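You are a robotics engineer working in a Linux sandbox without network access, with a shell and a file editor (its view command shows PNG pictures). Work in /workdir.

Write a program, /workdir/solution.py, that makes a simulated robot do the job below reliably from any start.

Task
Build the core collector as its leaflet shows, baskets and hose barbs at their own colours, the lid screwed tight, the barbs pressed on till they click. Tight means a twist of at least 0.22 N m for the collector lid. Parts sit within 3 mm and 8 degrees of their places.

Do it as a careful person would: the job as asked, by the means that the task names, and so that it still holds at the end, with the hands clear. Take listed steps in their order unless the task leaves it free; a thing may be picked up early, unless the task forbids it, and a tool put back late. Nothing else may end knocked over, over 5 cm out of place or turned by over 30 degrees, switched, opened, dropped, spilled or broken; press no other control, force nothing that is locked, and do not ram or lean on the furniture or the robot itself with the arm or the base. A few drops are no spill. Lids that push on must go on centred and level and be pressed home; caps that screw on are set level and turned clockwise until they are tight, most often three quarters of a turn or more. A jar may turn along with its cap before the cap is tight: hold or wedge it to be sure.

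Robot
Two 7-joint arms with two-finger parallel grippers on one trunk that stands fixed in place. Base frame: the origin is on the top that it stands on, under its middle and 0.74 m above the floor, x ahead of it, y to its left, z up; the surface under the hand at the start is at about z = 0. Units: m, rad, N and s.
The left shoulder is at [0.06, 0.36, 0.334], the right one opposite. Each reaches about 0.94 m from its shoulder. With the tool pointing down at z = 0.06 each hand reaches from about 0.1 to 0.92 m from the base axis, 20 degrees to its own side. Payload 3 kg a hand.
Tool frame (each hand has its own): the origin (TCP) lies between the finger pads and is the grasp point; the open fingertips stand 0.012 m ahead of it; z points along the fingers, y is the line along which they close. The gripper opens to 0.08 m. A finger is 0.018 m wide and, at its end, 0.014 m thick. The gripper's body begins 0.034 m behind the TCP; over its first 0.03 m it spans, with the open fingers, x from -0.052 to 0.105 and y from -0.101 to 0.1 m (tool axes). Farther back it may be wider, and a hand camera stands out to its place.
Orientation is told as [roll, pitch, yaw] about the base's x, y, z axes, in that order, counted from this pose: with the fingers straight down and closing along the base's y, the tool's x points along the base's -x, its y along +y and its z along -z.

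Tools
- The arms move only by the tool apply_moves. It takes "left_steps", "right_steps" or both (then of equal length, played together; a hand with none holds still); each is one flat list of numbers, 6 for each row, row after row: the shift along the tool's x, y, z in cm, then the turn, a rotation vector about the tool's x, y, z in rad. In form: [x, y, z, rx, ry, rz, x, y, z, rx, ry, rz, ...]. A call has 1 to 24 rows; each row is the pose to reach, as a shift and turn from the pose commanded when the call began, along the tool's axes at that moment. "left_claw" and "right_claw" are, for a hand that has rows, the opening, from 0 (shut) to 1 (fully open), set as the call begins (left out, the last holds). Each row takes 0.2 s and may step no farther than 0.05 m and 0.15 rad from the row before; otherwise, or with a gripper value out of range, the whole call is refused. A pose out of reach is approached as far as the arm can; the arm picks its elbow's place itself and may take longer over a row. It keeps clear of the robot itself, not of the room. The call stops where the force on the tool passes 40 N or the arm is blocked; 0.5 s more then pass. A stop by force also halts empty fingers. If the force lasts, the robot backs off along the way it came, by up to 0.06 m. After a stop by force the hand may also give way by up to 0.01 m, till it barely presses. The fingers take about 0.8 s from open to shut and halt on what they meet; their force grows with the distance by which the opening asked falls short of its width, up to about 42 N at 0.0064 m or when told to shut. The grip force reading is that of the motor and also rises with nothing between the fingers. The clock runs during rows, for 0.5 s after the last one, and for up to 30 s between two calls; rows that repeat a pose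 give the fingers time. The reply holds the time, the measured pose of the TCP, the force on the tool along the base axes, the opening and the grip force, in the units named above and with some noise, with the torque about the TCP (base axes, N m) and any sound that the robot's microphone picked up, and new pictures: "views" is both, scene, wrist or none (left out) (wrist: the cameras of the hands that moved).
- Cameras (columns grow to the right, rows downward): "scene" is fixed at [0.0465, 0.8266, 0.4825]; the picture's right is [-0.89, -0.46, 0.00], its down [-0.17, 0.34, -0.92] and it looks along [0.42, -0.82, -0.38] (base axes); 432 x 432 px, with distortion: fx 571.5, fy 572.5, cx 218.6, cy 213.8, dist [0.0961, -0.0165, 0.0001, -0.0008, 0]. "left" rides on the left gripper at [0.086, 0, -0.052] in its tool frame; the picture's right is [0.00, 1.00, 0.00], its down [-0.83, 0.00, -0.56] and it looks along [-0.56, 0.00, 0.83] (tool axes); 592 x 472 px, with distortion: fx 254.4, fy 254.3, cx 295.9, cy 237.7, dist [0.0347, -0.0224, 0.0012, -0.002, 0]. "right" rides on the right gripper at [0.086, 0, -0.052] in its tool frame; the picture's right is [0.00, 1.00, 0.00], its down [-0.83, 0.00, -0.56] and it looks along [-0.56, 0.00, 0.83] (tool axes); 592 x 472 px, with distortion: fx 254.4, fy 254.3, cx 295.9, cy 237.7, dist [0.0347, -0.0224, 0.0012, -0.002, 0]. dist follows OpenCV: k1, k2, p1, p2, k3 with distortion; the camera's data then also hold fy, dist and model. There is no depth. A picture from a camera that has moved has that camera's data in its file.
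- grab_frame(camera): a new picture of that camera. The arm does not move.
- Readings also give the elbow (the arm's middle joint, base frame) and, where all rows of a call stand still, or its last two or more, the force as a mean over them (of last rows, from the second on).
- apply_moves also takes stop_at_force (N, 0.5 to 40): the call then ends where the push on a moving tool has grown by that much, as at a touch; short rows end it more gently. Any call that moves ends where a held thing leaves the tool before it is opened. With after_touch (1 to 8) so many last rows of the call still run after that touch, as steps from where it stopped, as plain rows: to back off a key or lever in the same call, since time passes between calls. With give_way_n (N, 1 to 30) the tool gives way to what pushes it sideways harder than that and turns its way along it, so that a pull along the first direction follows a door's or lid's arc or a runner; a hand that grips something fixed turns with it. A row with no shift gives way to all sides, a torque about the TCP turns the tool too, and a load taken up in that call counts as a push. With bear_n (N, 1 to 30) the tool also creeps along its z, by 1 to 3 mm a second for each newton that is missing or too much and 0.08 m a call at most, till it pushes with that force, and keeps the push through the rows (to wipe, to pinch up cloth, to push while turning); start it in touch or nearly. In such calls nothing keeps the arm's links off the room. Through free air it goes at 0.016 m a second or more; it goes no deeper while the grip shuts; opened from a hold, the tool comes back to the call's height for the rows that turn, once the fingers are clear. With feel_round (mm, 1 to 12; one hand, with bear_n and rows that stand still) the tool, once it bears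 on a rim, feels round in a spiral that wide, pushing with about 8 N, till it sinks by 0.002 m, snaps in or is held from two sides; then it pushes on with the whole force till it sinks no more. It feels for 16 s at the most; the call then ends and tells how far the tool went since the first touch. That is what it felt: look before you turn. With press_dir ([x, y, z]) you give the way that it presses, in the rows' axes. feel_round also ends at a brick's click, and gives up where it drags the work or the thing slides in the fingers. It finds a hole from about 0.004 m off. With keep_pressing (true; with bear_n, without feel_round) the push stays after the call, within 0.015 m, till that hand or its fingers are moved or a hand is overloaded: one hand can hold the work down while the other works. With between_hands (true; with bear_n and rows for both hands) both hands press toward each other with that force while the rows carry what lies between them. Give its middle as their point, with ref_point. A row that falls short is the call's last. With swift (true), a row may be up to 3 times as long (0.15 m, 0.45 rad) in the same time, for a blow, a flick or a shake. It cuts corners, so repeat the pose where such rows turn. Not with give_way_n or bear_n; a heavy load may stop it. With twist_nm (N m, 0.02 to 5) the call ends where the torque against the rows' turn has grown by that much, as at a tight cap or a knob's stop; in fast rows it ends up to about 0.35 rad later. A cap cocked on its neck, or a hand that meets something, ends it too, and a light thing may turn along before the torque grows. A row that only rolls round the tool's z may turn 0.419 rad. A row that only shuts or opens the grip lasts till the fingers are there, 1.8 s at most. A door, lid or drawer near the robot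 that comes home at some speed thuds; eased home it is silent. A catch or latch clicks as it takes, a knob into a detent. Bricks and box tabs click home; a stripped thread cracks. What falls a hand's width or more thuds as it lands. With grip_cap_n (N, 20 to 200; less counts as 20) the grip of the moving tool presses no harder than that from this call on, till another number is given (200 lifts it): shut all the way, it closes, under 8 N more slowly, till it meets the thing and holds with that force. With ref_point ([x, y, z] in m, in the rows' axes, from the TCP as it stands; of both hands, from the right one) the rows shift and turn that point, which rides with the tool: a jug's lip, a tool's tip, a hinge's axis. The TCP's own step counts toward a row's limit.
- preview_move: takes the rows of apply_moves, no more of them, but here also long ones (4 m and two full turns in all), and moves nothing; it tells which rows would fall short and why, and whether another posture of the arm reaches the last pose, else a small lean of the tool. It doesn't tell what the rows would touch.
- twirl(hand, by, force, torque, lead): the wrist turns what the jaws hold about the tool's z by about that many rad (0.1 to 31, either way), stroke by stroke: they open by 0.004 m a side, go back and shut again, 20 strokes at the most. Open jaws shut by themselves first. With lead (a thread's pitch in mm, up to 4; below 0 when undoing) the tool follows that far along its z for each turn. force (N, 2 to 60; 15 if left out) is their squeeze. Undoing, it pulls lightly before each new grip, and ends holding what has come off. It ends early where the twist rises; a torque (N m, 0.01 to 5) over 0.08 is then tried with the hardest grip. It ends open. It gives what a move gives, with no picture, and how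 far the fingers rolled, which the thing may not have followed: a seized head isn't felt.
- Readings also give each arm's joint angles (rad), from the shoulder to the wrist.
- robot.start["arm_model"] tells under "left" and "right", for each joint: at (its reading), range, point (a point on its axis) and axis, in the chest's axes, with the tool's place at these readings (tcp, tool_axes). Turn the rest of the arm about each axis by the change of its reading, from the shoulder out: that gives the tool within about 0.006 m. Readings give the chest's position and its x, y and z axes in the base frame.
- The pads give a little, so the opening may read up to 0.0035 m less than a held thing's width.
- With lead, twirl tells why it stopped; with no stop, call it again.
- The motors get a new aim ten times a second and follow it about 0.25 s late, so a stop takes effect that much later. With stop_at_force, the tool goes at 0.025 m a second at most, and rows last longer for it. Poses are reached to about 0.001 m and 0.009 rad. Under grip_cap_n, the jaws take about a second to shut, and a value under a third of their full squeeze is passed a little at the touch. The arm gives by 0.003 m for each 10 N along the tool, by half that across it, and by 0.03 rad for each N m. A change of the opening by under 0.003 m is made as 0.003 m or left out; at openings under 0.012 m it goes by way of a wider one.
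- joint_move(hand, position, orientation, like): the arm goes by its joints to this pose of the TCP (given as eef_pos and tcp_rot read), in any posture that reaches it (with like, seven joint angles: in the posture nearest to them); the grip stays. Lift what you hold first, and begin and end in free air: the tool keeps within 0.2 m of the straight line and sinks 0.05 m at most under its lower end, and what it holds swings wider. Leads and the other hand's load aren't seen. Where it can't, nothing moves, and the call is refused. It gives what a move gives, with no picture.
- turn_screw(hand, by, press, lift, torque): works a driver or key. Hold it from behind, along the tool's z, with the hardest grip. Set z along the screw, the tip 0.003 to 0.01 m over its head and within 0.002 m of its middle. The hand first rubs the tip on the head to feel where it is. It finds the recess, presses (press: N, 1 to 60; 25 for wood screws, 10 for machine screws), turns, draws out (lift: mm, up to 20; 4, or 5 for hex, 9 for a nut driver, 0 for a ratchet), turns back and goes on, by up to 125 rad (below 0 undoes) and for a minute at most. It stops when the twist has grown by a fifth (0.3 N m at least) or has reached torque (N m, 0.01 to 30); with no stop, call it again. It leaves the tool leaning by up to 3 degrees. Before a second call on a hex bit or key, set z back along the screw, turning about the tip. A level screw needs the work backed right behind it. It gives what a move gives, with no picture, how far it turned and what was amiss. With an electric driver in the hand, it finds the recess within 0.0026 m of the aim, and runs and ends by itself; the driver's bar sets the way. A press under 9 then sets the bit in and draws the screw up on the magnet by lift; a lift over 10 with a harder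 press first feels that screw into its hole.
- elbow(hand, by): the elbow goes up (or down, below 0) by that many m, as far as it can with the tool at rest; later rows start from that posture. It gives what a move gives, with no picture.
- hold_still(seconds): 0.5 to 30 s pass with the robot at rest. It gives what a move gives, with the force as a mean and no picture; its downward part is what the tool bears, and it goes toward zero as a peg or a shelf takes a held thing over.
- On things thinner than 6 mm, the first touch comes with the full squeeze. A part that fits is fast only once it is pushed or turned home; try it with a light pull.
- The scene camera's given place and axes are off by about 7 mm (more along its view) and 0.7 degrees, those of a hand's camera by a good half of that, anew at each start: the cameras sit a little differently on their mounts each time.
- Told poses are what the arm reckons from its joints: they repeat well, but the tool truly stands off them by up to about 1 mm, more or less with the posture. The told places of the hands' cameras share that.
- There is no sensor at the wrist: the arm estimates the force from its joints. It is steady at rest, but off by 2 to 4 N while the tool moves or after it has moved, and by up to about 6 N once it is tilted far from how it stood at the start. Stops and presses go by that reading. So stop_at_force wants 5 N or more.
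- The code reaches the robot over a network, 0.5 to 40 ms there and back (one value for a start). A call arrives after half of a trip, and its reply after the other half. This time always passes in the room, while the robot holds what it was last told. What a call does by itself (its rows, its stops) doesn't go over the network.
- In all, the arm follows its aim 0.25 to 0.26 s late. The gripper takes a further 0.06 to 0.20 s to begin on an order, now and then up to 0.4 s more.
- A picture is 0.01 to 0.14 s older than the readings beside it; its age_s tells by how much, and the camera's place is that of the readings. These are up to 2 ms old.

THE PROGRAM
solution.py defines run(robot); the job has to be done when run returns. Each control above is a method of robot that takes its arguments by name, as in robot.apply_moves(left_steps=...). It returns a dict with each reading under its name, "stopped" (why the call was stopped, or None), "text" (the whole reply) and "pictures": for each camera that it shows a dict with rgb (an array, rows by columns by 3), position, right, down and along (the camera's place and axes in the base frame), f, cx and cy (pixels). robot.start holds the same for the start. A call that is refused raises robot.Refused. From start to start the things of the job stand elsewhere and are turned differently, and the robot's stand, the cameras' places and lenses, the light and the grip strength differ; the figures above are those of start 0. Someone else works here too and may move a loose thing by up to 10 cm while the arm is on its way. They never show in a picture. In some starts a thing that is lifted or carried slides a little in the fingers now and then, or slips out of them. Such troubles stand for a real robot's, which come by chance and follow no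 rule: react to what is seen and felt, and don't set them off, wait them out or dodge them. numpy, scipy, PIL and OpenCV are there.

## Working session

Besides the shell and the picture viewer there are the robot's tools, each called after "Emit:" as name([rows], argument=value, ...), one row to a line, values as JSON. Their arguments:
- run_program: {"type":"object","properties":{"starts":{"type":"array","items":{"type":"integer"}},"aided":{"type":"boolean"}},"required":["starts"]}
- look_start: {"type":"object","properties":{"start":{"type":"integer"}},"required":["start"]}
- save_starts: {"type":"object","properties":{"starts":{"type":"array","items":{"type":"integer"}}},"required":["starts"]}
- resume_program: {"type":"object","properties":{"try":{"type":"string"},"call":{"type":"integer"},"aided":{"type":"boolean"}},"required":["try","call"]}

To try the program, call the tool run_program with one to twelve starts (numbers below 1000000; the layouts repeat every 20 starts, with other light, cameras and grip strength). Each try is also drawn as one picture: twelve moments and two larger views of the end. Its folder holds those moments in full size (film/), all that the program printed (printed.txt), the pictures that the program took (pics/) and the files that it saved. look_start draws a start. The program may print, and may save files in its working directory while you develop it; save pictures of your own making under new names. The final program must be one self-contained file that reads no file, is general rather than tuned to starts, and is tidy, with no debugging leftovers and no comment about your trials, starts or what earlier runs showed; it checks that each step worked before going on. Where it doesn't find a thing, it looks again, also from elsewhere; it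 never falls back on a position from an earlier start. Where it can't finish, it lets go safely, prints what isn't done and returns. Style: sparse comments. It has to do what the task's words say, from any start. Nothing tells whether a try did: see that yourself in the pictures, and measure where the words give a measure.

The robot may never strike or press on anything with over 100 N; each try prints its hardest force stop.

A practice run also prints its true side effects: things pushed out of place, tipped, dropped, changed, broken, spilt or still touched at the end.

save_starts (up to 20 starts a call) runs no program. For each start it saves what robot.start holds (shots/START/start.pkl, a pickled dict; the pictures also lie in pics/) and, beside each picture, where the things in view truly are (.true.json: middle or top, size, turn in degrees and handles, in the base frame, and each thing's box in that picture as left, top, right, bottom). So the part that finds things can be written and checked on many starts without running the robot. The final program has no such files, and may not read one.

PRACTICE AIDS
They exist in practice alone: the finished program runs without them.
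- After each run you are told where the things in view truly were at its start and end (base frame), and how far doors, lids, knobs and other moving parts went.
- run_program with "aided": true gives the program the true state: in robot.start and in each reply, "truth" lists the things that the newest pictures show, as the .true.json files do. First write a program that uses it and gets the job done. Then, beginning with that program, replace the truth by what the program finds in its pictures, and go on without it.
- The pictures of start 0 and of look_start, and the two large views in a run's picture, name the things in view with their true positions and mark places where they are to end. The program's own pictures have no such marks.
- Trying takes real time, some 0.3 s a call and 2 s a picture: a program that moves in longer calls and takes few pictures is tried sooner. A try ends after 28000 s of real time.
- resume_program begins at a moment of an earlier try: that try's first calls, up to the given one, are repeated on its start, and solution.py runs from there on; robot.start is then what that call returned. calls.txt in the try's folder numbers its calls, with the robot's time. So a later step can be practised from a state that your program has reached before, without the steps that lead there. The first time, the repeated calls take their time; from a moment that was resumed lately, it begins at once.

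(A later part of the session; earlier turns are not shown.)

```bash
cd /workdir/dev; cat s2.py s3.py
```

```text
def circle(tube, radius, z, count=48):
    return np.r_[tube.at, z] + radius * heading(angles(count))


def finger_boxes(width):
    """Corners of the pads and of the slanting parts behind them, in the tool frame."""
    sections = ((0.012, 0.0, 0.014), (-0.010, 0.0, 0.015)), ((-0.008, 0.004, 0.016), (-0.045, 0.019, 0.036))
    return [np.array([[x, side * (width / 2 + y), z] for z, *span in box for y in span for x in (-0.0095, 0.0095)])
            for box in sections for side in (-1, 1)]


class View:
    """A picture of a hand's camera, placed by the tool's pose and the calibrated mount."""

    def __init__(self, picture, tool_p, tool_R, width, mount, gain, carried=None):
        self.rgb = cv2.GaussianBlur(picture["rgb"].astype(np.float32), (0, 0), 0.6)
        self.focal = np.array([picture["f"], picture.get("fy", picture["f"])])
        self.centre = np.array([picture["cx"], picture["cy"]])
        self.dist = np.array(picture.get("dist", np.zeros(5)), float)
        self.tool_p, self.tool_R, self.carried = tool_p, tool_R, carried
        self.seat(mount)
        self.balance(gain)
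        self.open = np.ones(self.rgb.shape[:2], np.uint8)
        for box in finger_boxes(width):
            cv2.fillConvexPoly(self.open, cv2.convexHull(self.project(tool_p + box @ tool_R.T).astype(np.int32)), 0)
        self.open[int(self.project(tool_p + tool_R @ [0.025, 0.0, -0.030])[1]):] = 0
        self.open = cv2.erode(self.open, np.ones((7, 7)), borderValue=0)

    def seat(self, mount):
        self.mount, self.maps = mount, {}
        self.p = self.tool_p + self.tool_R @ (CAMERA_AT + mount[:3])
        self.R = self.tool_R @ CAMERA_AXES @ turn(mount[3:])

    def balance(self, gain):
        self.gain, self.layers = np.float32(gain), {}
        self.hue, self.saturation, self.value = cv2.split(cv2.cvtColor(self.rgb * self.gain, cv2.COLOR_RGB2HSV))

    def project(self, points):
        q = (points - self.p) @ self.R
        x, y = np.moveaxis(q[..., :2] / np.maximum(q[..., 2:], 1e-3), -1, 0)
        r2 = np.minimum(x * x + y * y, 2.6)
        k1, k2, p1, p2, k3 = self.dist
        g = 1 + r2 * (k1 + r2 * (k2 + r2 * k3))
        x0, y0 = np.clip(x, -2, 2), np.clip(y, -2, 2)
        bent = [x * g + 2 * p1 * x0 * y0 + p2 * (r2 + 2 * x0 * x0), y * g + p1 * (r2 + 2 * y0 * y0) + 2 * p2 * x0 * y0]
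        return np.stack(bent, -1) * self.focal + self.centre

    def rays(self, pixels):
        flat = cv2.undistortPoints(((np.asarray(pixels, float) - self.centre) / self.focal).reshape(-1, 1, 2),
                                   np.eye(3), self.dist).reshape(-1, 2)
        return unit(np.c_[flat, np.ones(len(flat))] @ self.R.T)

    def on_plane(self, pixels, z):
        rays = self.rays(pixels)
        return self.p + rays * ((z - self.p[2]) / np.minimum(rays[:, 2:], -1e-3))

    def sample(self, image, pixels, order=1):
        return map_coordinates(image, [pixels[..., 1], pixels[..., 0]], order=order, output=np.float32)

    def shows(self, points):
        return self.sample(self.open, self.project(points), 0) > 0

    def strength(self, colour):
        if colour not in HUES:
            return self.value * (1 - self.saturation) if colour == "white" else self.value
        if colour not in self.layers:
            middle, half, _ = HUES[colour]
            window = np.clip((half - abs((self.hue - middle + 180) % 360 - 180)) / 6 + 0.5, 0, 1)
            self.layers[colour] = window * self.saturation * self.value
        return self.layers[colour]

    def mask(self, colour):
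        return (self.strength(colour) > np.maximum(HUES[colour][2] * self.value, 12)) & (self.open > 0)


def outline(view, body, tube, edge):
    """Points along one edge of a tube (body frame), with their outward normals in the picture."""
    radius = tube.bore if edge in ("bore", "hollow") else tube.radius
    points = circle(tube, radius, tube.top)
    if edge == "side":
        points = np.vstack([points, circle(tube, radius, tube.foot)])
    elif edge == "hollow":
        far = (points - body.local(view.p))[:, :2] * (points - points.mean(0))[:, :2]
        points[far.sum(1) > 0, 2] = tube.foot
    q = (body.world(points) - view.p) @ view.R
    if q[:, 2].min() < 0.015:
        return np.zeros((0, 3)), np.zeros((0, 2))
    if edge == "side":
        points = points[cv2.convexHull(np.float32(q[:, :2] / q[:, 2:]), returnPoints=False)[:, 0]]
    points = np.vstack([points, points[:1]])
    pixels = view.project(body.world(points))
    way = np.r_[0, np.cumsum(np.linalg.norm(np.diff(pixels, axis=0), axis=1))]
    stations = np.linspace(0, way[-1], int(np.clip(way[-1] / 2.5, 16, 160)), endpoint=False)
    points = np.stack([np.interp(stations, way, points[:, i]) for i in range(3)], 1)
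    pixels = view.project(body.world(points))
    tangents = unit(np.roll(pixels, -1, 0) - np.roll(pixels, 1, 0))
    normals = np.c_[tangents[:, 1], -tangents[:, 0]]
    outward = np.sign(np.sum(normals * (pixels - pixels.mean(0))))
    return points, normals * (outward if edge in ("side", "top") else -outward)


def in_sight(view, body, tube, edge, points, others):
    """Which edge points lie in the picture, unhidden and not against more of the same colour."""
    spots = body.world(points)
    seen = view.shows(spots)
    short = 1 - 0.003 / np.linalg.norm(spots - view.p, axis=1)
    for t in body.tubes:
        if t is tube and edge == "bore":
            continue
        if t is not tube and t.colour != "clear":
            alike = edge == "side" and (t.colour == tube.colour or body.kind == "cup") and bool(t.edges)
            seen &= body.crossing(t, view.p, spots, 0.0003) >= (np.inf if alike else short)
    for other in [*others, view.carried]:
        for t in other.tubes if other and other.name != body.name else ():
            if t.colour != "clear":
                alike = t.colour == tube.colour and t.colour in HUES
                seen &= other.crossing(t, view.p, spots, 0.001) >= (np.inf if alike else short)
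    return seen


Match = namedtuple("Match", "view points pixels normals found count")


def match_edges(view, body, others, reach):
    """Looks across each expected edge for the strongest step of the right colour."""
    matches = []
    offsets = np.arange(-reach - 1, reach + 1.01, 0.5)
    for tube in body.tubes:
        for edge in tube.edges:
            points, normals = outline(view, body, tube, edge)
            count = len(points)
            seen = in_sight(view, body, tube, edge, points, others)
            points, normals = points[seen], normals[seen]
            pixels = view.project(body.world(points))
            profile = view.sample(view.strength(tube.colour), pixels[:, None] + offsets[:, None] * normals[:, None])
            drop = profile[:, :-2] - profile[:, 2:]
            if tube.colour == "grey":
                drop = abs(drop)
            inner = drop[:, 1:-1]
            peaks = np.where((inner >= drop[:, :-2]) & (inner >= drop[:, 2:]), inner, 0)
            k = np.argmax(peaks * np.exp(-0.5 * (offsets[2:-2] / reach) ** 2), 1)
            before, best, after = (drop[np.arange(len(k)), k + i] for i in range(3))
            shift = offsets[k + 2] + np.clip(0.25 * (before - after) / np.minimum(before - 2 * best + after, -1e-6), -0.5, 0.5)
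            found = peaks[np.arange(len(k)), k] > (4.0 if tube.colour in HUES else 3.0)
            matches.append(Match(view, points, pixels + shift[:, None] * normals, normals, found, count))
    return matches


Fit = namedtuple("Fit", "body support seen")


def fit(body, views, spread, others=(), axes=LEVEL, pivot=None, reaches=(8, 5, 3, 2, 2), mount_spread=(0,) * 6):
    """Lays the body's edges on those in the views.

    spread is how far it may be off, as three shifts along and three turns about axes.
    Gives the body as fitted, the share of its visible edge that was met, and the share that is visible.
    """
    sigma = np.r_[spread, mount_spread]
    free = np.flatnonzero(sigma)
    pivot = body.middle if pivot is None else pivot
    mount = views[0].mount

    def posed(x):
        change = np.zeros(12)
        change[free] = x * sigma[free]
        for view in views if any(mount_spread) else ():
            view.seat(mount + change[6:])
        rotation = turn(axes @ change[3:6])
        return body.at(pivot + axes @ change[:3] + rotation @ (body.p - pivot), rotation @ body.R)

    def misses(x):
        trial = posed(x)
        return np.concatenate([np.sum((m.view.project(trial.world(m.points)) - m.pixels) * m.normals, 1) for m in matches])

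    x = np.zeros(len(free))
    for reach in reaches:
        trial = posed(x)
        matches = [m for view in views for m in match_edges(view, trial, others, reach)]
        found = np.concatenate([m.found for m in matches])
        if found.sum() < 8:
            return Fit(body, 0.0, len(found) / max(1, sum(m.count for m in matches)))
        worth = min(1.0, 30 * len(views) / found.sum()) / 0.35 ** 2
        slope = (np.stack([misses(x + 1e-3 * e) for e in np.eye(len(x))], 1) - misses(x)[:, None]) / 1e-3
        for scale in (reach / 2, reach / 3, reach / 4, reach / 5):
            miss = misses(x)
            weight = worth * found / (1 + (miss / scale) ** 2) * min(1.0, (0.7 / scale) ** 2)
            x = x - np.linalg.solve((slope.T * weight) @ slope + np.eye(len(x)), (slope.T * weight) @ miss + x)
    support = np.mean(found & (abs(misses(x)) < 1.0))
    return Fit(posed(x), support, len(found) / sum(m.count for m in matches))


CELL = 0.002
GRID = np.stack(np.meshgrid(np.arange(0.03, 0.65, CELL), np.arange(-0.62, 0.62, CELL), [0.0], indexing="ij"), -1)[:, :, 0]


def from_above(view, image, z):
    """The image laid out on the grid at height z, and where the camera sees it."""
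    if z not in view.maps:
        view.maps[z] = view.project(GRID + z * UP).astype(np.float32)
    return cv2.remap(image, view.maps[z], None, cv2.INTER_LINEAR), cv2.remap(view.open, view.maps[z], None, cv2.INTER_NEAREST) > 0


def peaks(heat, count, spacing):
    heat = heat.copy()
    for _ in range(count):
        cell = np.unravel_index(np.argmax(heat), heat.shape)
        yield cell
        cv2.circle(heat, (int(cell[1]), int(cell[0])), round(spacing / CELL), -1.0, -1)


def white_balance(view):
    """Gains that bring the board, which fills the middle of the work place, to its own colour."""
    colours, seen = from_above(view, view.rgb, BOARD_TOP)
    middle = (abs(GRID[..., 0] - 0.33) < 0.12) & (abs(GRID[..., 1]) < 0.18)
    return BOARD_RGB / np.median(colours[seen & middle], 0)


class Ground:
    """The board, the low rack on it, and the room to leave for the leaflet and the bins behind it."""

    def __init__(self, views, bodies):
        dark, narrow = np.zeros((2, *GRID.shape[:2]), np.uint8)
        for view in views:
            colours, seen = from_above(view, view.rgb * view.gain, BOARD_TOP)
            ratio = np.log(np.maximum(colours, 1) / BOARD_RGB)
            dark |= seen & (abs(ratio.mean(-1)) < 0.35) & (np.ptp(ratio, axis=-1) < 0.2)
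            white, seen = from_above(view, view.strength("white"), RACK_TOP)
            narrow |= seen & (white > 125) & (cv2.morphologyEx(white, cv2.MORPH_TOPHAT, np.ones((23, 23))) > 35)
        share = cv2.blur(np.float32(dark), tuple(np.int32(BOARD_SIZE[::-1] / CELL).tolist()), borderType=cv2.BORDER_CONSTANT)
        self.middle = GRID[next(peaks(share, 1, 0))]
        narrow &= self.inside(GRID) > 0.02
        for body in bodies:
            if body.wide:
                narrow &= np.linalg.norm((GRID - body.p)[..., :2], axis=-1) > body.radius + 0.012
        narrow = cv2.morphologyEx(narrow, cv2.MORPH_CLOSE, np.ones((13, 13)))
        narrow = cv2.morphologyEx(narrow, cv2.MORPH_OPEN, np.ones((8, 8)))
        self.to_rack = CELL * np.minimum(cv2.distanceTransform(1 - narrow, cv2.DIST_L2, 5), 1000)

    def inside(self, points):
        return np.min(BOARD_SIZE / 2 - abs(points - self.middle)[..., :2], -1)

    def height(self, points):
        return np.where(self.inside(points) > 0, BOARD_TOP, 0.0)

    def behind(self, points):
        x, y, z = np.moveaxis(points - self.middle, -1, 0)
        x, y = x - BOARD_SIZE[0] / 2, abs(y)
        leaflet = np.maximum((0.008 - x) * math.cos(0.52) + z * math.sin(0.52), y - 0.22)
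        bins = np.maximum.reduce([-0.02 - x, 0.32 - y, z - 0.06])
        return np.minimum(leaflet, bins)

    def distance(self, points):
        cells = (points[..., :2] - GRID[0, 0, :2]) / CELL
        rack = map_coordinates(self.to_rack, np.moveaxis(cells, -1, 0), order=1, mode="nearest")
        return np.minimum(np.hypot(rack, np.maximum(points[..., 2] - RACK_TOP, 0)), self.behind(points))


def circle_votes(view, tube, edge, z):
    """How well each cell would do as the middle of this edge, from 0 to 1."""
    layer, seen = from_above(view, view.strength(tube.colour), z)
    layer = cv2.GaussianBlur(layer, (0, 0), 0.8)
    slope = cv2.Sobel(layer, -1, 0, 1, scale=-1 / 8) + 1j * cv2.Sobel(layer, -1, 1, 0, scale=-1 / 8)
    slope = seen * slope / np.hypot(abs(slope), 4.0)
    radius = (tube.bore if edge != "side" else tube.radius) / CELL
    steps = np.arange(-int(radius) - 3, int(radius) + 4)
    spokes = steps[:, None] + 1j * steps
    weight = np.exp(-0.5 * (abs(spokes) - radius) ** 2)
    spokes = spokes / np.maximum(abs(spokes), 1) * (1 if edge == "side" else -1)
    if tube.colour == "grey":
        slope, spokes = slope ** 2, spokes ** 2
    stamp = spokes * weight / weight.sum()
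    return sum(cv2.filter2D(np.float32(part(slope)), -1, np.float32(part(stamp))) for part in (np.real, np.imag))


def round_guesses(body, view, floor):
    """Likely level poses of a wide part, from the circles on it."""
    votes = [(t, circle_votes(view, t, edge, round(floor + t.top, 3))) for t in body.tubes for edge in t.edges]
    yaws = angles(36) if body.kind in ("carousel", "lid") else [0.0]
    heat = np.array([sum(np.roll(v, np.int32(np.round(-spin(yaw)[:2, :2] @ t.at / CELL)), (0, 1)) for t, v in votes)
                     for yaw in yaws])
    return [body.at(at_height(GRID[cell], floor), spin(yaws[np.argmax(heat[:, cell[0], cell[1]])]))
            for cell in peaks(heat.max(0), 3, 0.03)]


def cover(view, body, mask):
    """The share of the body's outline that the mask fills, less the share of a band round it."""
    hulls = [view.project(body.world(np.vstack([circle(t, t.radius, z, 12) for z in (t.foot, t.top)]))) for t in body.tubes]
    band = max(2, round(0.004 * view.focal[0] / np.linalg.norm(body.middle - view.p)))
    low = np.maximum(np.vstack(hulls).min(0).astype(int) - band, 0)
    high = np.maximum(np.vstack(hulls).max(0).astype(int) + band + 2, 0)
    window = np.s_[low[1]:high[1], low[0]:high[0]]
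    drawn = np.zeros_like(view.open[window])
    if drawn.size == 0:
        return 0.0
    for hull in hulls:
        cv2.fillConvexPoly(drawn, cv2.convexHull(np.int32((hull - low) * 16)), 1, shift=4)
    around = cv2.dilate(drawn, np.ones((2 * band + 1,) * 2)) > drawn
    return mask[window][drawn > 0].sum() / max(drawn.sum(), 1) - mask[window][around].sum() / max(around.sum(), 1)


def slim_guesses(body, view, floors, allowed):
    """Likely standing or lying poses of a basket or a barb, from the patches of its colour."""
    mask = view.mask(body.colour)
    count, labels, stats, centres = cv2.connectedComponentsWithStats(np.uint8(mask))
    guesses = []
    for patch in range(1, count):
        distance = np.linalg.norm(view.on_plane(centres[patch], 0.02)[0] - view.p)
        area = stats[patch, cv2.CC_STAT_AREA] * (distance / view.focal[0]) ** 2
        if not 0.8e-4 < area < 40e-4:
            continue
        spots = [centres[patch]]
        if area > 2.2 * body.radius * body.height:
            pixels = np.argwhere(labels == patch)[:, ::-1]
            spread, ways = np.linalg.eigh(np.cov(pixels.T))
            spots += [centres[patch] + k * ways[:, 1] * math.sqrt(spread[1]) for k in (-1, 1)]
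        along = body.height * (0.5 if body.kind == "basket" else 0.4)
        for floor, R in itertools.product(floors, [LEVEL] + [lying(a) for a in angles(16)]):
            for p in view.on_plane(spots, floor + (along if R is LEVEL else body.radius)):
                guess = body.at(p - along * R[:, 2], R)
                if allowed(guess, floor):
                    guesses.append((cover(view, guess, mask), patch, guess))
    guesses.sort(key=lambda g: -g[0])
    kinds = {}
    for score, patch, guess in guesses:
        if score > 0.25:
            kinds.setdefault((patch, guess.R is LEVEL), []).append(guess)
    return [guess for alike in list(kinds.values())[:5] for guess in alike[:2]]


class World:
    """Where the parts are, and which of them are built in."""

    def __init__(self):
        self.bodies, self.built, self.ground = {}, ["cup"], None

    def __getitem__(self, name):
        if name not in self.bodies:
            raise Trouble(f"the {name} is not to be seen")
        return self.bodies[name]

    def others(self, name):
        return [body for body in self.bodies.values() if body.name != name]

    def seat(self, name):
        part = Body(name)
        p = self["cup"].p
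        if part.kind == "basket":
            p = self["carousel"].world(hole_at(part.colour))
        elif part.kind == "barb":
            p = self["lid"].world([0.0, PORTS[part.colour], 0.0])
        return part.at(at_height(p, KINDS[part.kind].seat))

    def deck(self):
        """Height of the topmost plate of the collector."""
        return max(self[name].p[2] + self[name].tubes[0].top for name in self.built if name in DECKS)

    def floor(self, body):
        if not body.wide and apart(body.middle, self["cup"].p) < 0.056:
            return self.deck()
        return float(self.ground.height(body.middle))

    def at_rest(self, body):
        """The nearest pose in which the part would lie still."""
        floor = self.floor(body)
        if body.fallen:
            R = lying(body.pointing)
            return body.at(at_height(body.middle, floor + body.radius) - R[:, 2] * body.height / 2, R)
        off = -self.ground.inside(body.p)
        if body.wide and 0 < off < body.radius:
            slope = BOARD_TOP / (body.radius + off)
            beyond = (abs(body.p - self.ground.middle)[:2] - BOARD_SIZE / 2 >= off - 1e-9) * np.sign(body.p - self.ground.middle)[:2]
            return body.at(at_height(body.p, slope * body.radius), turn(slope * np.cross(UP, [*beyond, 0.0])) @ righted(body.R))
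        return body.at(at_height(body.middle, floor), righted(body.R))

    def slide(self, body, views, slack, sink=0.0, lean=0.0):
        yaw = 0.25 if body.fallen else 0.12 if body.kind in KEYED else 0.0
        found = fit(body, views, (slack, slack, sink, lean, lean, yaw), self.others(body.name), reaches=WIDE_REACH)
        body = found.body
        return found._replace(body=body.at(body.p, lying(body.pointing, body.tilt))) if body.fallen else found

    def refit(self, body, views, slack=0.005):
        """Fits a loose part as resting flat, unless the views show that it leans on something."""
        free = self.slide(body, views, slack, 0.003, 0.08 if body.wide else 0.15)
        flat = max((self.slide(self.at_rest(b), views, slack) for b in (body, free.body)), key=lambda f: f.support)
        return flat if flat.support > free.support - 0.1 else free

    def clashes(self, body):
        if body.wide:
            core, gap = body.world(body.skin()), -0.005
        else:
            core, gap = body.world(np.outer([0.25, 0.5, 0.75], UP) * body.height), 0.002
        return any(other.distance(core).min() < gap for other in self.others(body.name))

    def plausible(self, body, floor):
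        return (abs(floor - self.floor(body)) < 0.001 and self.ground.inside(body.middle) > -0.2
                and self.ground.behind(body.middle) > 0 and not self.clashes(body))

    def score(self, found, views):
        body = found.body
        score = found.support * min(1.0, found.seen * len(views) / 0.3)
        if not body.wide:
            score = (score + max(cover(view, body, view.mask(body.colour)) for view in views)) / 2
        elif body.kind == "sieve":
            face = body.world(np.vstack([circle(body.tubes[0], radius, 0.003) for radius in (0.02, 0.035)]))
            score *= max(np.median(view.sample(view.strength("white"), view.project(face))) for view in views) > 85
        return score

    def note_best(self, fits, views):
        score, body = max(((self.score(f, views), f.body) for f in fits if not self.clashes(f.body)),
                          key=lambda s: s[0], default=(0.0, None))
        if body: note("best", body, round(score, 2))  #dev
        if score > FOUND:
            self.bodies[body.name] = body
        return score > FOUND

    def confirm(self, body, views):
        return self.note_best([self.refit(body, views)], views)

    def search(self, name, views, hints=()):
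        """Looks for a loose part all over the views."""
        part = Body(name)
        fits = [self.refit(hint, views, 0.008) for hint in hints]
        for view in views:
            if part.wide:
                fits += [self.refit(guess, views) for guess in round_guesses(part, view, BOARD_TOP)]
            else:
                floors = 0.0, BOARD_TOP, self.deck()
                fits += [self.slide(guess, views, 0.005) for guess in slim_guesses(part, view, floors, self.plausible)]
        return self.note_best(fits, views)

    def follow(self, name, views):
        """Refits a part of the collector, wherever that stands now, and shifts the rest with it."""
        old = self.bodies.setdefault(name, Body(name, BOARD_TOP * UP))
        found = self.slide(old, views, 0.003)
        if self.score(found, views) < FOUND:
            fits = [self.slide(guess, views, 0.005) for view in views for guess in round_guesses(old, view, old.p[2])]
            found = max(fits, key=lambda f: self.score(f, views))
        note("follow", found.body, round(found.support, 2), round(found.seen, 2))  #dev
        if self.score(found, views) < FOUND:
            return False
        self.bodies.update({n: self[n].at(self[n].p + found.body.p - old.p) for n in self.built})
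        self.bodies[name] = found.body
        return True
```

```bash
cd /workdir/dev; cat s4.py
```

```text
class Arm:
    def __init__(self, robot, side):
        self.robot, self.side = robot, side
        self.sign = 1 if side == "left" else -1
        self.shoulder = np.array(robot.start["chest position"]) + [0.06, 0.36 * self.sign, 0.0]
        self.mount, self.gain = np.zeros(6), np.ones(3)
        self.held, self.parked, self.heard = None, False, ""
        self.read(robot.start)

    def read(self, reply):
        self.p = np.array(reply[self.side + "_eef_pos"], float)
        self.R = Rotation.from_euler("xyz", reply[self.side + "_tcp_rot"]).as_matrix() @ DOWNWARD
        self.force = np.array(reply[self.side + "_ft_force"], float)
        self.width = reply[self.side + "_width"]
        self.stopped = reply["stopped"]
        self.short = "out of reach" in reply["text"]
        self.heard += " ".join(line for line in reply["text"].splitlines() if "heard" in line)

    def bearing(self, p):
        return math.atan2(p[1] - self.shoulder[1], p[0] - self.shoulder[0])

    def easy_yaw(self, p):
        """The yaw at which the last joint stands in the middle of its range."""
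        return self.bearing(p) - self.sign * 0.785

    def yaw_at(self, p, R):
        return self.easy_yaw(p) + wrap(math.atan2(-R[0, 1], R[1, 1]) - self.easy_yaw(p))

    def posture(self, p, R):
        """The wrist's place with the elbow up, and how awkward the pose is (infinite: out of reach)."""
        z = R[:, 2]
        flange = p - 0.207 * z - self.shoulder
        out = forearm = unit(at_height(flange, 0.0))
        for _ in range(4):
            side = forearm + 0.6 * out
            side = unit(side - (side @ z) * z)
            wrist = flange - 0.088 * side
            span = np.linalg.norm(wrist)
            corner = math.acos(min(1.0, (span ** 2 + 0.3928 ** 2 - 0.3266 ** 2) / (2 * span * 0.3928)))
            slope = math.asin(wrist[2] / span) - corner - 0.2116
            forearm = math.cos(slope) * unit(at_height(wrist, 0.0)) + math.sin(slope) * UP
        bend = math.atan2(forearm @ side, forearm @ z)
        roll = abs(wrap(math.atan2(np.cross(side, R[:, 0]) @ z, -side @ R[:, 0]) + self.sign * 0.785))
        roll = max(roll, abs(self.yaw_at(p, R) - self.easy_yaw(p)))
        if not (0.235 < span < 0.705 and bend > -0.25 and roll < 2.55):
            return wrist + self.shoulder, math.inf
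        excess = (0.30 - span) / 0.04, (span - 0.66) / 0.03, (0.3 - bend) / 0.3, (roll - 1.8) / 0.4
        return wrist + self.shoulder, sum(max(e, 0.0) ** 2 for e in excess)

    def call(self, poses, opening=None, **options):
        """Rows count from the measured pose, which makes up for the arm's small lasting errors."""
        rows = [float(v) for p, R in poses for v in (*(100 * (p - self.p) @ self.R), *turn_of(self.R.T @ R))]
        if opening is not None:
            options[self.side + "_claw"] = min(1.0, opening / 0.08)
        reply = self.robot.apply_moves(**{self.side + "_steps": rows}, **options)
        self.read(reply)
        if self.held and self.width < 0.5 * KINDS[self.held.kind].width:
            self.held = None
            raise Trouble("the part has slipped out")
        return reply

    def path(self, p, R, step, swing):
        twist = self.yaw_at(p, R) - self.yaw_at(self.p, self.R)
        lean = turn_of(self.R.T @ spin(-twist) @ R)
        count = math.ceil(max(np.linalg.norm(p - self.p) / step, (abs(twist) + np.linalg.norm(lean)) / swing, 1))
        return [(self.p + (p - self.p) * t, spin(twist * t) @ self.R @ turn(lean * t)) for t in np.arange(1, count + 1) / count]

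    def attempt(self, p, R=None, step=0.035, swing=0.13, rest=0, **options):
        """Moves straight to the pose; False where something stopped it."""
        R = self.R if R is None else R
        while True:
            poses = self.path(np.array(p, float), R, step, swing)
            self.call((poses + poses[-1:] * rest)[:24], **options)
            if self.short:
                raise Trouble("a pose is out of reach")
            if self.stopped or len(poses) <= 24:
                return not self.stopped

    def move(self, p, R=None, **options):
        if not self.attempt(p, R, **options):
            raise Trouble(f"a move was stopped: {self.stopped}")

    def rise(self, z, step=0.02):
        if self.p[2] < z - 0.002:
            self.move(at_height(self.p, z), step=step)

    def sink(self, p, R=None, step=0.0015, force=7.0):
        """Goes down gently till it is there or meets something; gives the height still missing."""
        while True:
            before = self.p[2]
            if self.attempt(p, R, step=step, stop_at_force=force) or before - self.p[2] < 0.003:
                return self.p[2] - p[2]

    def grip(self, opening):
        self.call([(self.p, self.R)] * 2, opening)

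    def look(self):
        picture = self.call([(self.p, self.R)], views="wrist")["pictures"][self.side]
        return View(picture, self.p, self.R, self.width, self.mount, self.gain, self.held and self.carried())

    def hold(self, body):
        self.held = body.at((body.p - self.p) @ self.R, self.R.T @ body.R)

    def carried(self):
        return self.held.at(self.p + self.R @ self.held.p, self.R @ self.held.R)

    def pose_for(self, goal):
        """The tool pose that brings the held part to the goal."""
        R = goal.R @ self.held.R.T
        return goal.p - R @ self.held.p, R

    def park(self):
        if not self.parked:
            self.rise(0.2, 0.035)
            self.move([0.44, self.sign * 0.42, 0.32], tool_axes(0.2 * self.sign), step=0.045)
            self.move([0.33, self.sign * 0.70, 0.32], tool_axes(0.9 * self.sign), step=0.045)
            self.parked = True

    def unpark(self):
        if self.parked:
            self.move([0.44, self.sign * 0.42, 0.32], tool_axes(0.2 * self.sign), step=0.045)
            self.parked = False


@functools.lru_cache
def hand_points(opening):
    """Points on the fingers and the body of the hand, in the tool frame."""
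    sections = [(z, 0.0, 0.0145) for z in (0.012, 0.005, -0.002, -0.009)] + [(-0.019, 0.008, 0.022), (-0.029, 0.012, 0.028)]
    points = [(x, side * (opening / 2 + y), z) for z, near, far in sections for y in np.linspace(near, far, 4)
              for x in np.linspace(-0.009, 0.009, 4) for side in (-1, 1)]
    for (x0, x1), half, z in (((-0.025, 0.025), 0.101, -0.034), ((-0.033, 0.033), 0.103, -0.055), ((-0.034, 0.034), 0.103, -0.08),
                              ((0.065, 0.107), 0.02, -0.040), ((0.035, 0.107), 0.02, -0.065), ((-0.052, -0.035), 0.03, -0.05)):
        points += itertools.product(np.linspace(x0, x1, 5), np.linspace(-half, half, 2 + int(half / 0.006)), [z])
    return np.vstack([points] + [r * heading(angles(16)) + z * UP for r, z in ((0.09, -0.11), (0.09, -0.15), (0.06, -0.21))])


# The tool's pose in the frame of the part that it grips.
Grasp = namedtuple("Grasp", "p R opening cost")
Plan = namedtuple("Plan", "cost arm grasp goal")


def low_grasp(body, along, R, opening, cost):
    """A grasp on a lying part, as deep as the fingertips can go; R is the tool's axes with the part along x."""
    height = 0.0013 - body.radius - (hand_points(opening)[:32] @ R[2]).min()
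    return Grasp(along * UP + lying(0).T @ R[:, 2] * height / R[2, 2], lying(0).T @ R, opening, cost)


def top_grasps(body):
    kind = KINDS[body.kind]
    if body.fallen:
        middle, play = (0.023, 0.012) if body.kind == "basket" else (0.009, 0.004)
        return [low_grasp(body, middle + k * play, turn([roll, 0, 0]) @ tool_axes(yaw, pitch), opening,
                          4 * abs(pitch) + 15 * abs(roll) + abs(k) + i)
                for yaw in (0, math.pi) for pitch in (0, -0.25, 0.25) for roll in (0, -0.08, 0.08, -0.16, 0.16)
                for k in (0, -1, 1) for i, opening in enumerate(kind.take)]
    grasps = []
    for yaw in np.radians([72, 108, -72, -108]) if body.kind == "lid" else angles(24):
        point = 0.0622 * heading(yaw + math.pi / 2) if body.kind == "ring" else np.zeros(3)
        for side, pitch in itertools.product((0, math.pi) if body.kind == "ring" else (0,), PITCHES[body.kind]):
            grasps += [Grasp(point + (kind.hold + 0.007 * abs(pitch)) * UP, tool_axes(yaw + side, pitch), opening,
                             (pitch / 0.15) ** 2 + i) for i, opening in enumerate(kind.take)]
    return grasps


def steep_grasps(body):
    """A lying part taken from over its top end, so that tipping the hand stands it up."""
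    return [low_grasp(body, 0.030 if body.kind == "basket" else 0.005, tool_axes(0.0, STEEP), KINDS[body.kind].take[0], 0.0)]


class Planner:
    """Chooses arm, grasp and goal by the arm's posture and the room round the hand."""

    def __init__(self, world, arms):
        self.world, self.arms = world, arms

    def room(self, points, name):
        gaps = [self.world.ground.distance(points).min()]
        for body in self.world.others(name):
            near = points[np.abs(points - body.middle).max(1) < body.radius + body.height / 2 + 0.02]
            if len(near):
                gaps.append(body.distance(near).min())
        return min(gaps + [0.02])

    def cost(self, arm, body, grasp, opening):
        p, R = body.world(grasp.p), body.R @ grasp.R
        wrist, strain = arm.posture(p, R)
        if strain == math.inf:
            return strain
        points = np.vstack([p + hand_points(opening) @ R.T, wrist - 0.075 * UP])
        room = self.room(points, body.name)
        if room < 0.0006 or (points[:, 2] - self.world.ground.height(points)).min() < 0.0003:
            return math.inf
        return strain + 0.006 / room

    def best_goal(self, arm, grasp, goals, start, bound=math.inf):
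        """Goals are pairs of a posed part and a cost; start is the tool's yaw before."""
        ranked = []
        for goal, cost in goals:
            p, R = goal.world(grasp.p), goal.R @ grasp.R
            if goal.kind == "lid":
                cost += 2 * max(0.0, arm.easy_yaw(p) - arm.yaw_at(p, R))
            ranked.append((cost + 0.25 * abs(arm.yaw_at(p, R) - start), goal))
        best = Plan(bound, arm, grasp, None)
        for cost, goal in sorted(ranked, key=lambda r: r[0]):
            if cost < best.cost:
                cost += self.cost(arm, goal, grasp, KINDS[goal.kind].release)
                if cost < best.cost:
                    best = Plan(cost, arm, grasp, goal)
        return best

    def plan(self, body, grasps, goals):
        picks = [(grasp.cost + arm.parked + self.cost(arm, body, grasp, grasp.opening), arm, grasp)
                 for arm in self.arms for grasp in grasps]
        best = Plan(math.inf, None, None, None)
        for cost, arm, grasp in sorted(picks, key=lambda r: r[0])[:max(10, 600 // len(goals))]:
            if cost < best.cost:
                start = arm.yaw_at(body.world(grasp.p), body.R @ grasp.R)
                found = self.best_goal(arm, grasp, goals, start, best.cost - cost)
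                if found.goal:
                    best = found._replace(cost=cost + found.cost)
        return best

    def blocker(self, body, grasps, goals):
        """The loose neighbour whose removal would let the part be grasped."""
        world = self.world
        for other in sorted(world.others(body.name), key=lambda b: apart(b.middle, body.middle) - b.radius)[:4]:
            if other.name not in world.built:
                del world.bodies[other.name]
                helps = self.plan(body, grasps, goals).goal
                world.bodies[other.name] = other
                if helps:
                    return other
        return None

    def seats(self, body):
        seat = self.world.seat(body.name)
        if seat.kind == "carousel":
            return [(seat, 0.0)]
        if seat.kind == "lid":
            return [(seat.at(seat.p, spin(LID_TURN + a)), 3 * abs(wrap(a))) for a in angles(12)]
        lifts = {"basket": (0.0, 0.005, 0.011), "ring": (0.017,)}.get(seat.kind, (0.0,))
        return [(seat.at(seat.p + lift * UP, spin(yaw)), 150 * (lift - lifts[0])) for lift in lifts for yaw in angles(24)]

    def free_spots(self, body, count):
        """Open places on the board, the roomiest first."""
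        ground = self.world.ground
        spots = GRID[::15, ::15].reshape(-1, 3) + 0.014 * UP
        gaps = np.minimum.reduce([ground.distance(spots), ground.inside(spots) + 0.025]
                                 + [other.distance(spots) for other in self.world.others(body.name)])
        order = np.argsort(-gaps)[:count]
        return [at_height(spots[i], BOARD_TOP) for i in order if gaps[i] > body.radius + 0.015 and ground.inside(spots[i]) > 0.025]

    def resting_goals(self, body, tilt=None):
        tilt = body.fallen * math.pi / 2 if tilt is None else tilt
        lift = body.radius * math.sin(tilt)
        return [(body.at(spot + lift * UP, lying(yaw, tilt)), 3 * apart(spot, body.p))
                for spot in self.free_spots(body, 25) for yaw in angles(8)]

    def standing_goals(self, body):
        """The part is let go leaning a little, as the hand can't tip all the way, and rights itself."""
        return self.resting_goals(body, 0.14 if body.kind == "basket" else 0.22)

    def lying_goals(self, body):
        """Places to lay a slim part where a steep grasp is easy."""
        goals = []
        for spot, arm in itertools.product(self.free_spots(body, 40), self.arms):
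            R = lying(arm.bearing(spot))
            goal = body.at(spot + body.radius * UP - R[:, 2] * body.height / 2, R)
            grasp = steep_grasps(goal)[0]
            goals.append((goal, self.cost(arm, goal, grasp, grasp.opening) + 3 * apart(spot, body.p)))
        return sorted(goals, key=lambda g: g[1])[:16]
```

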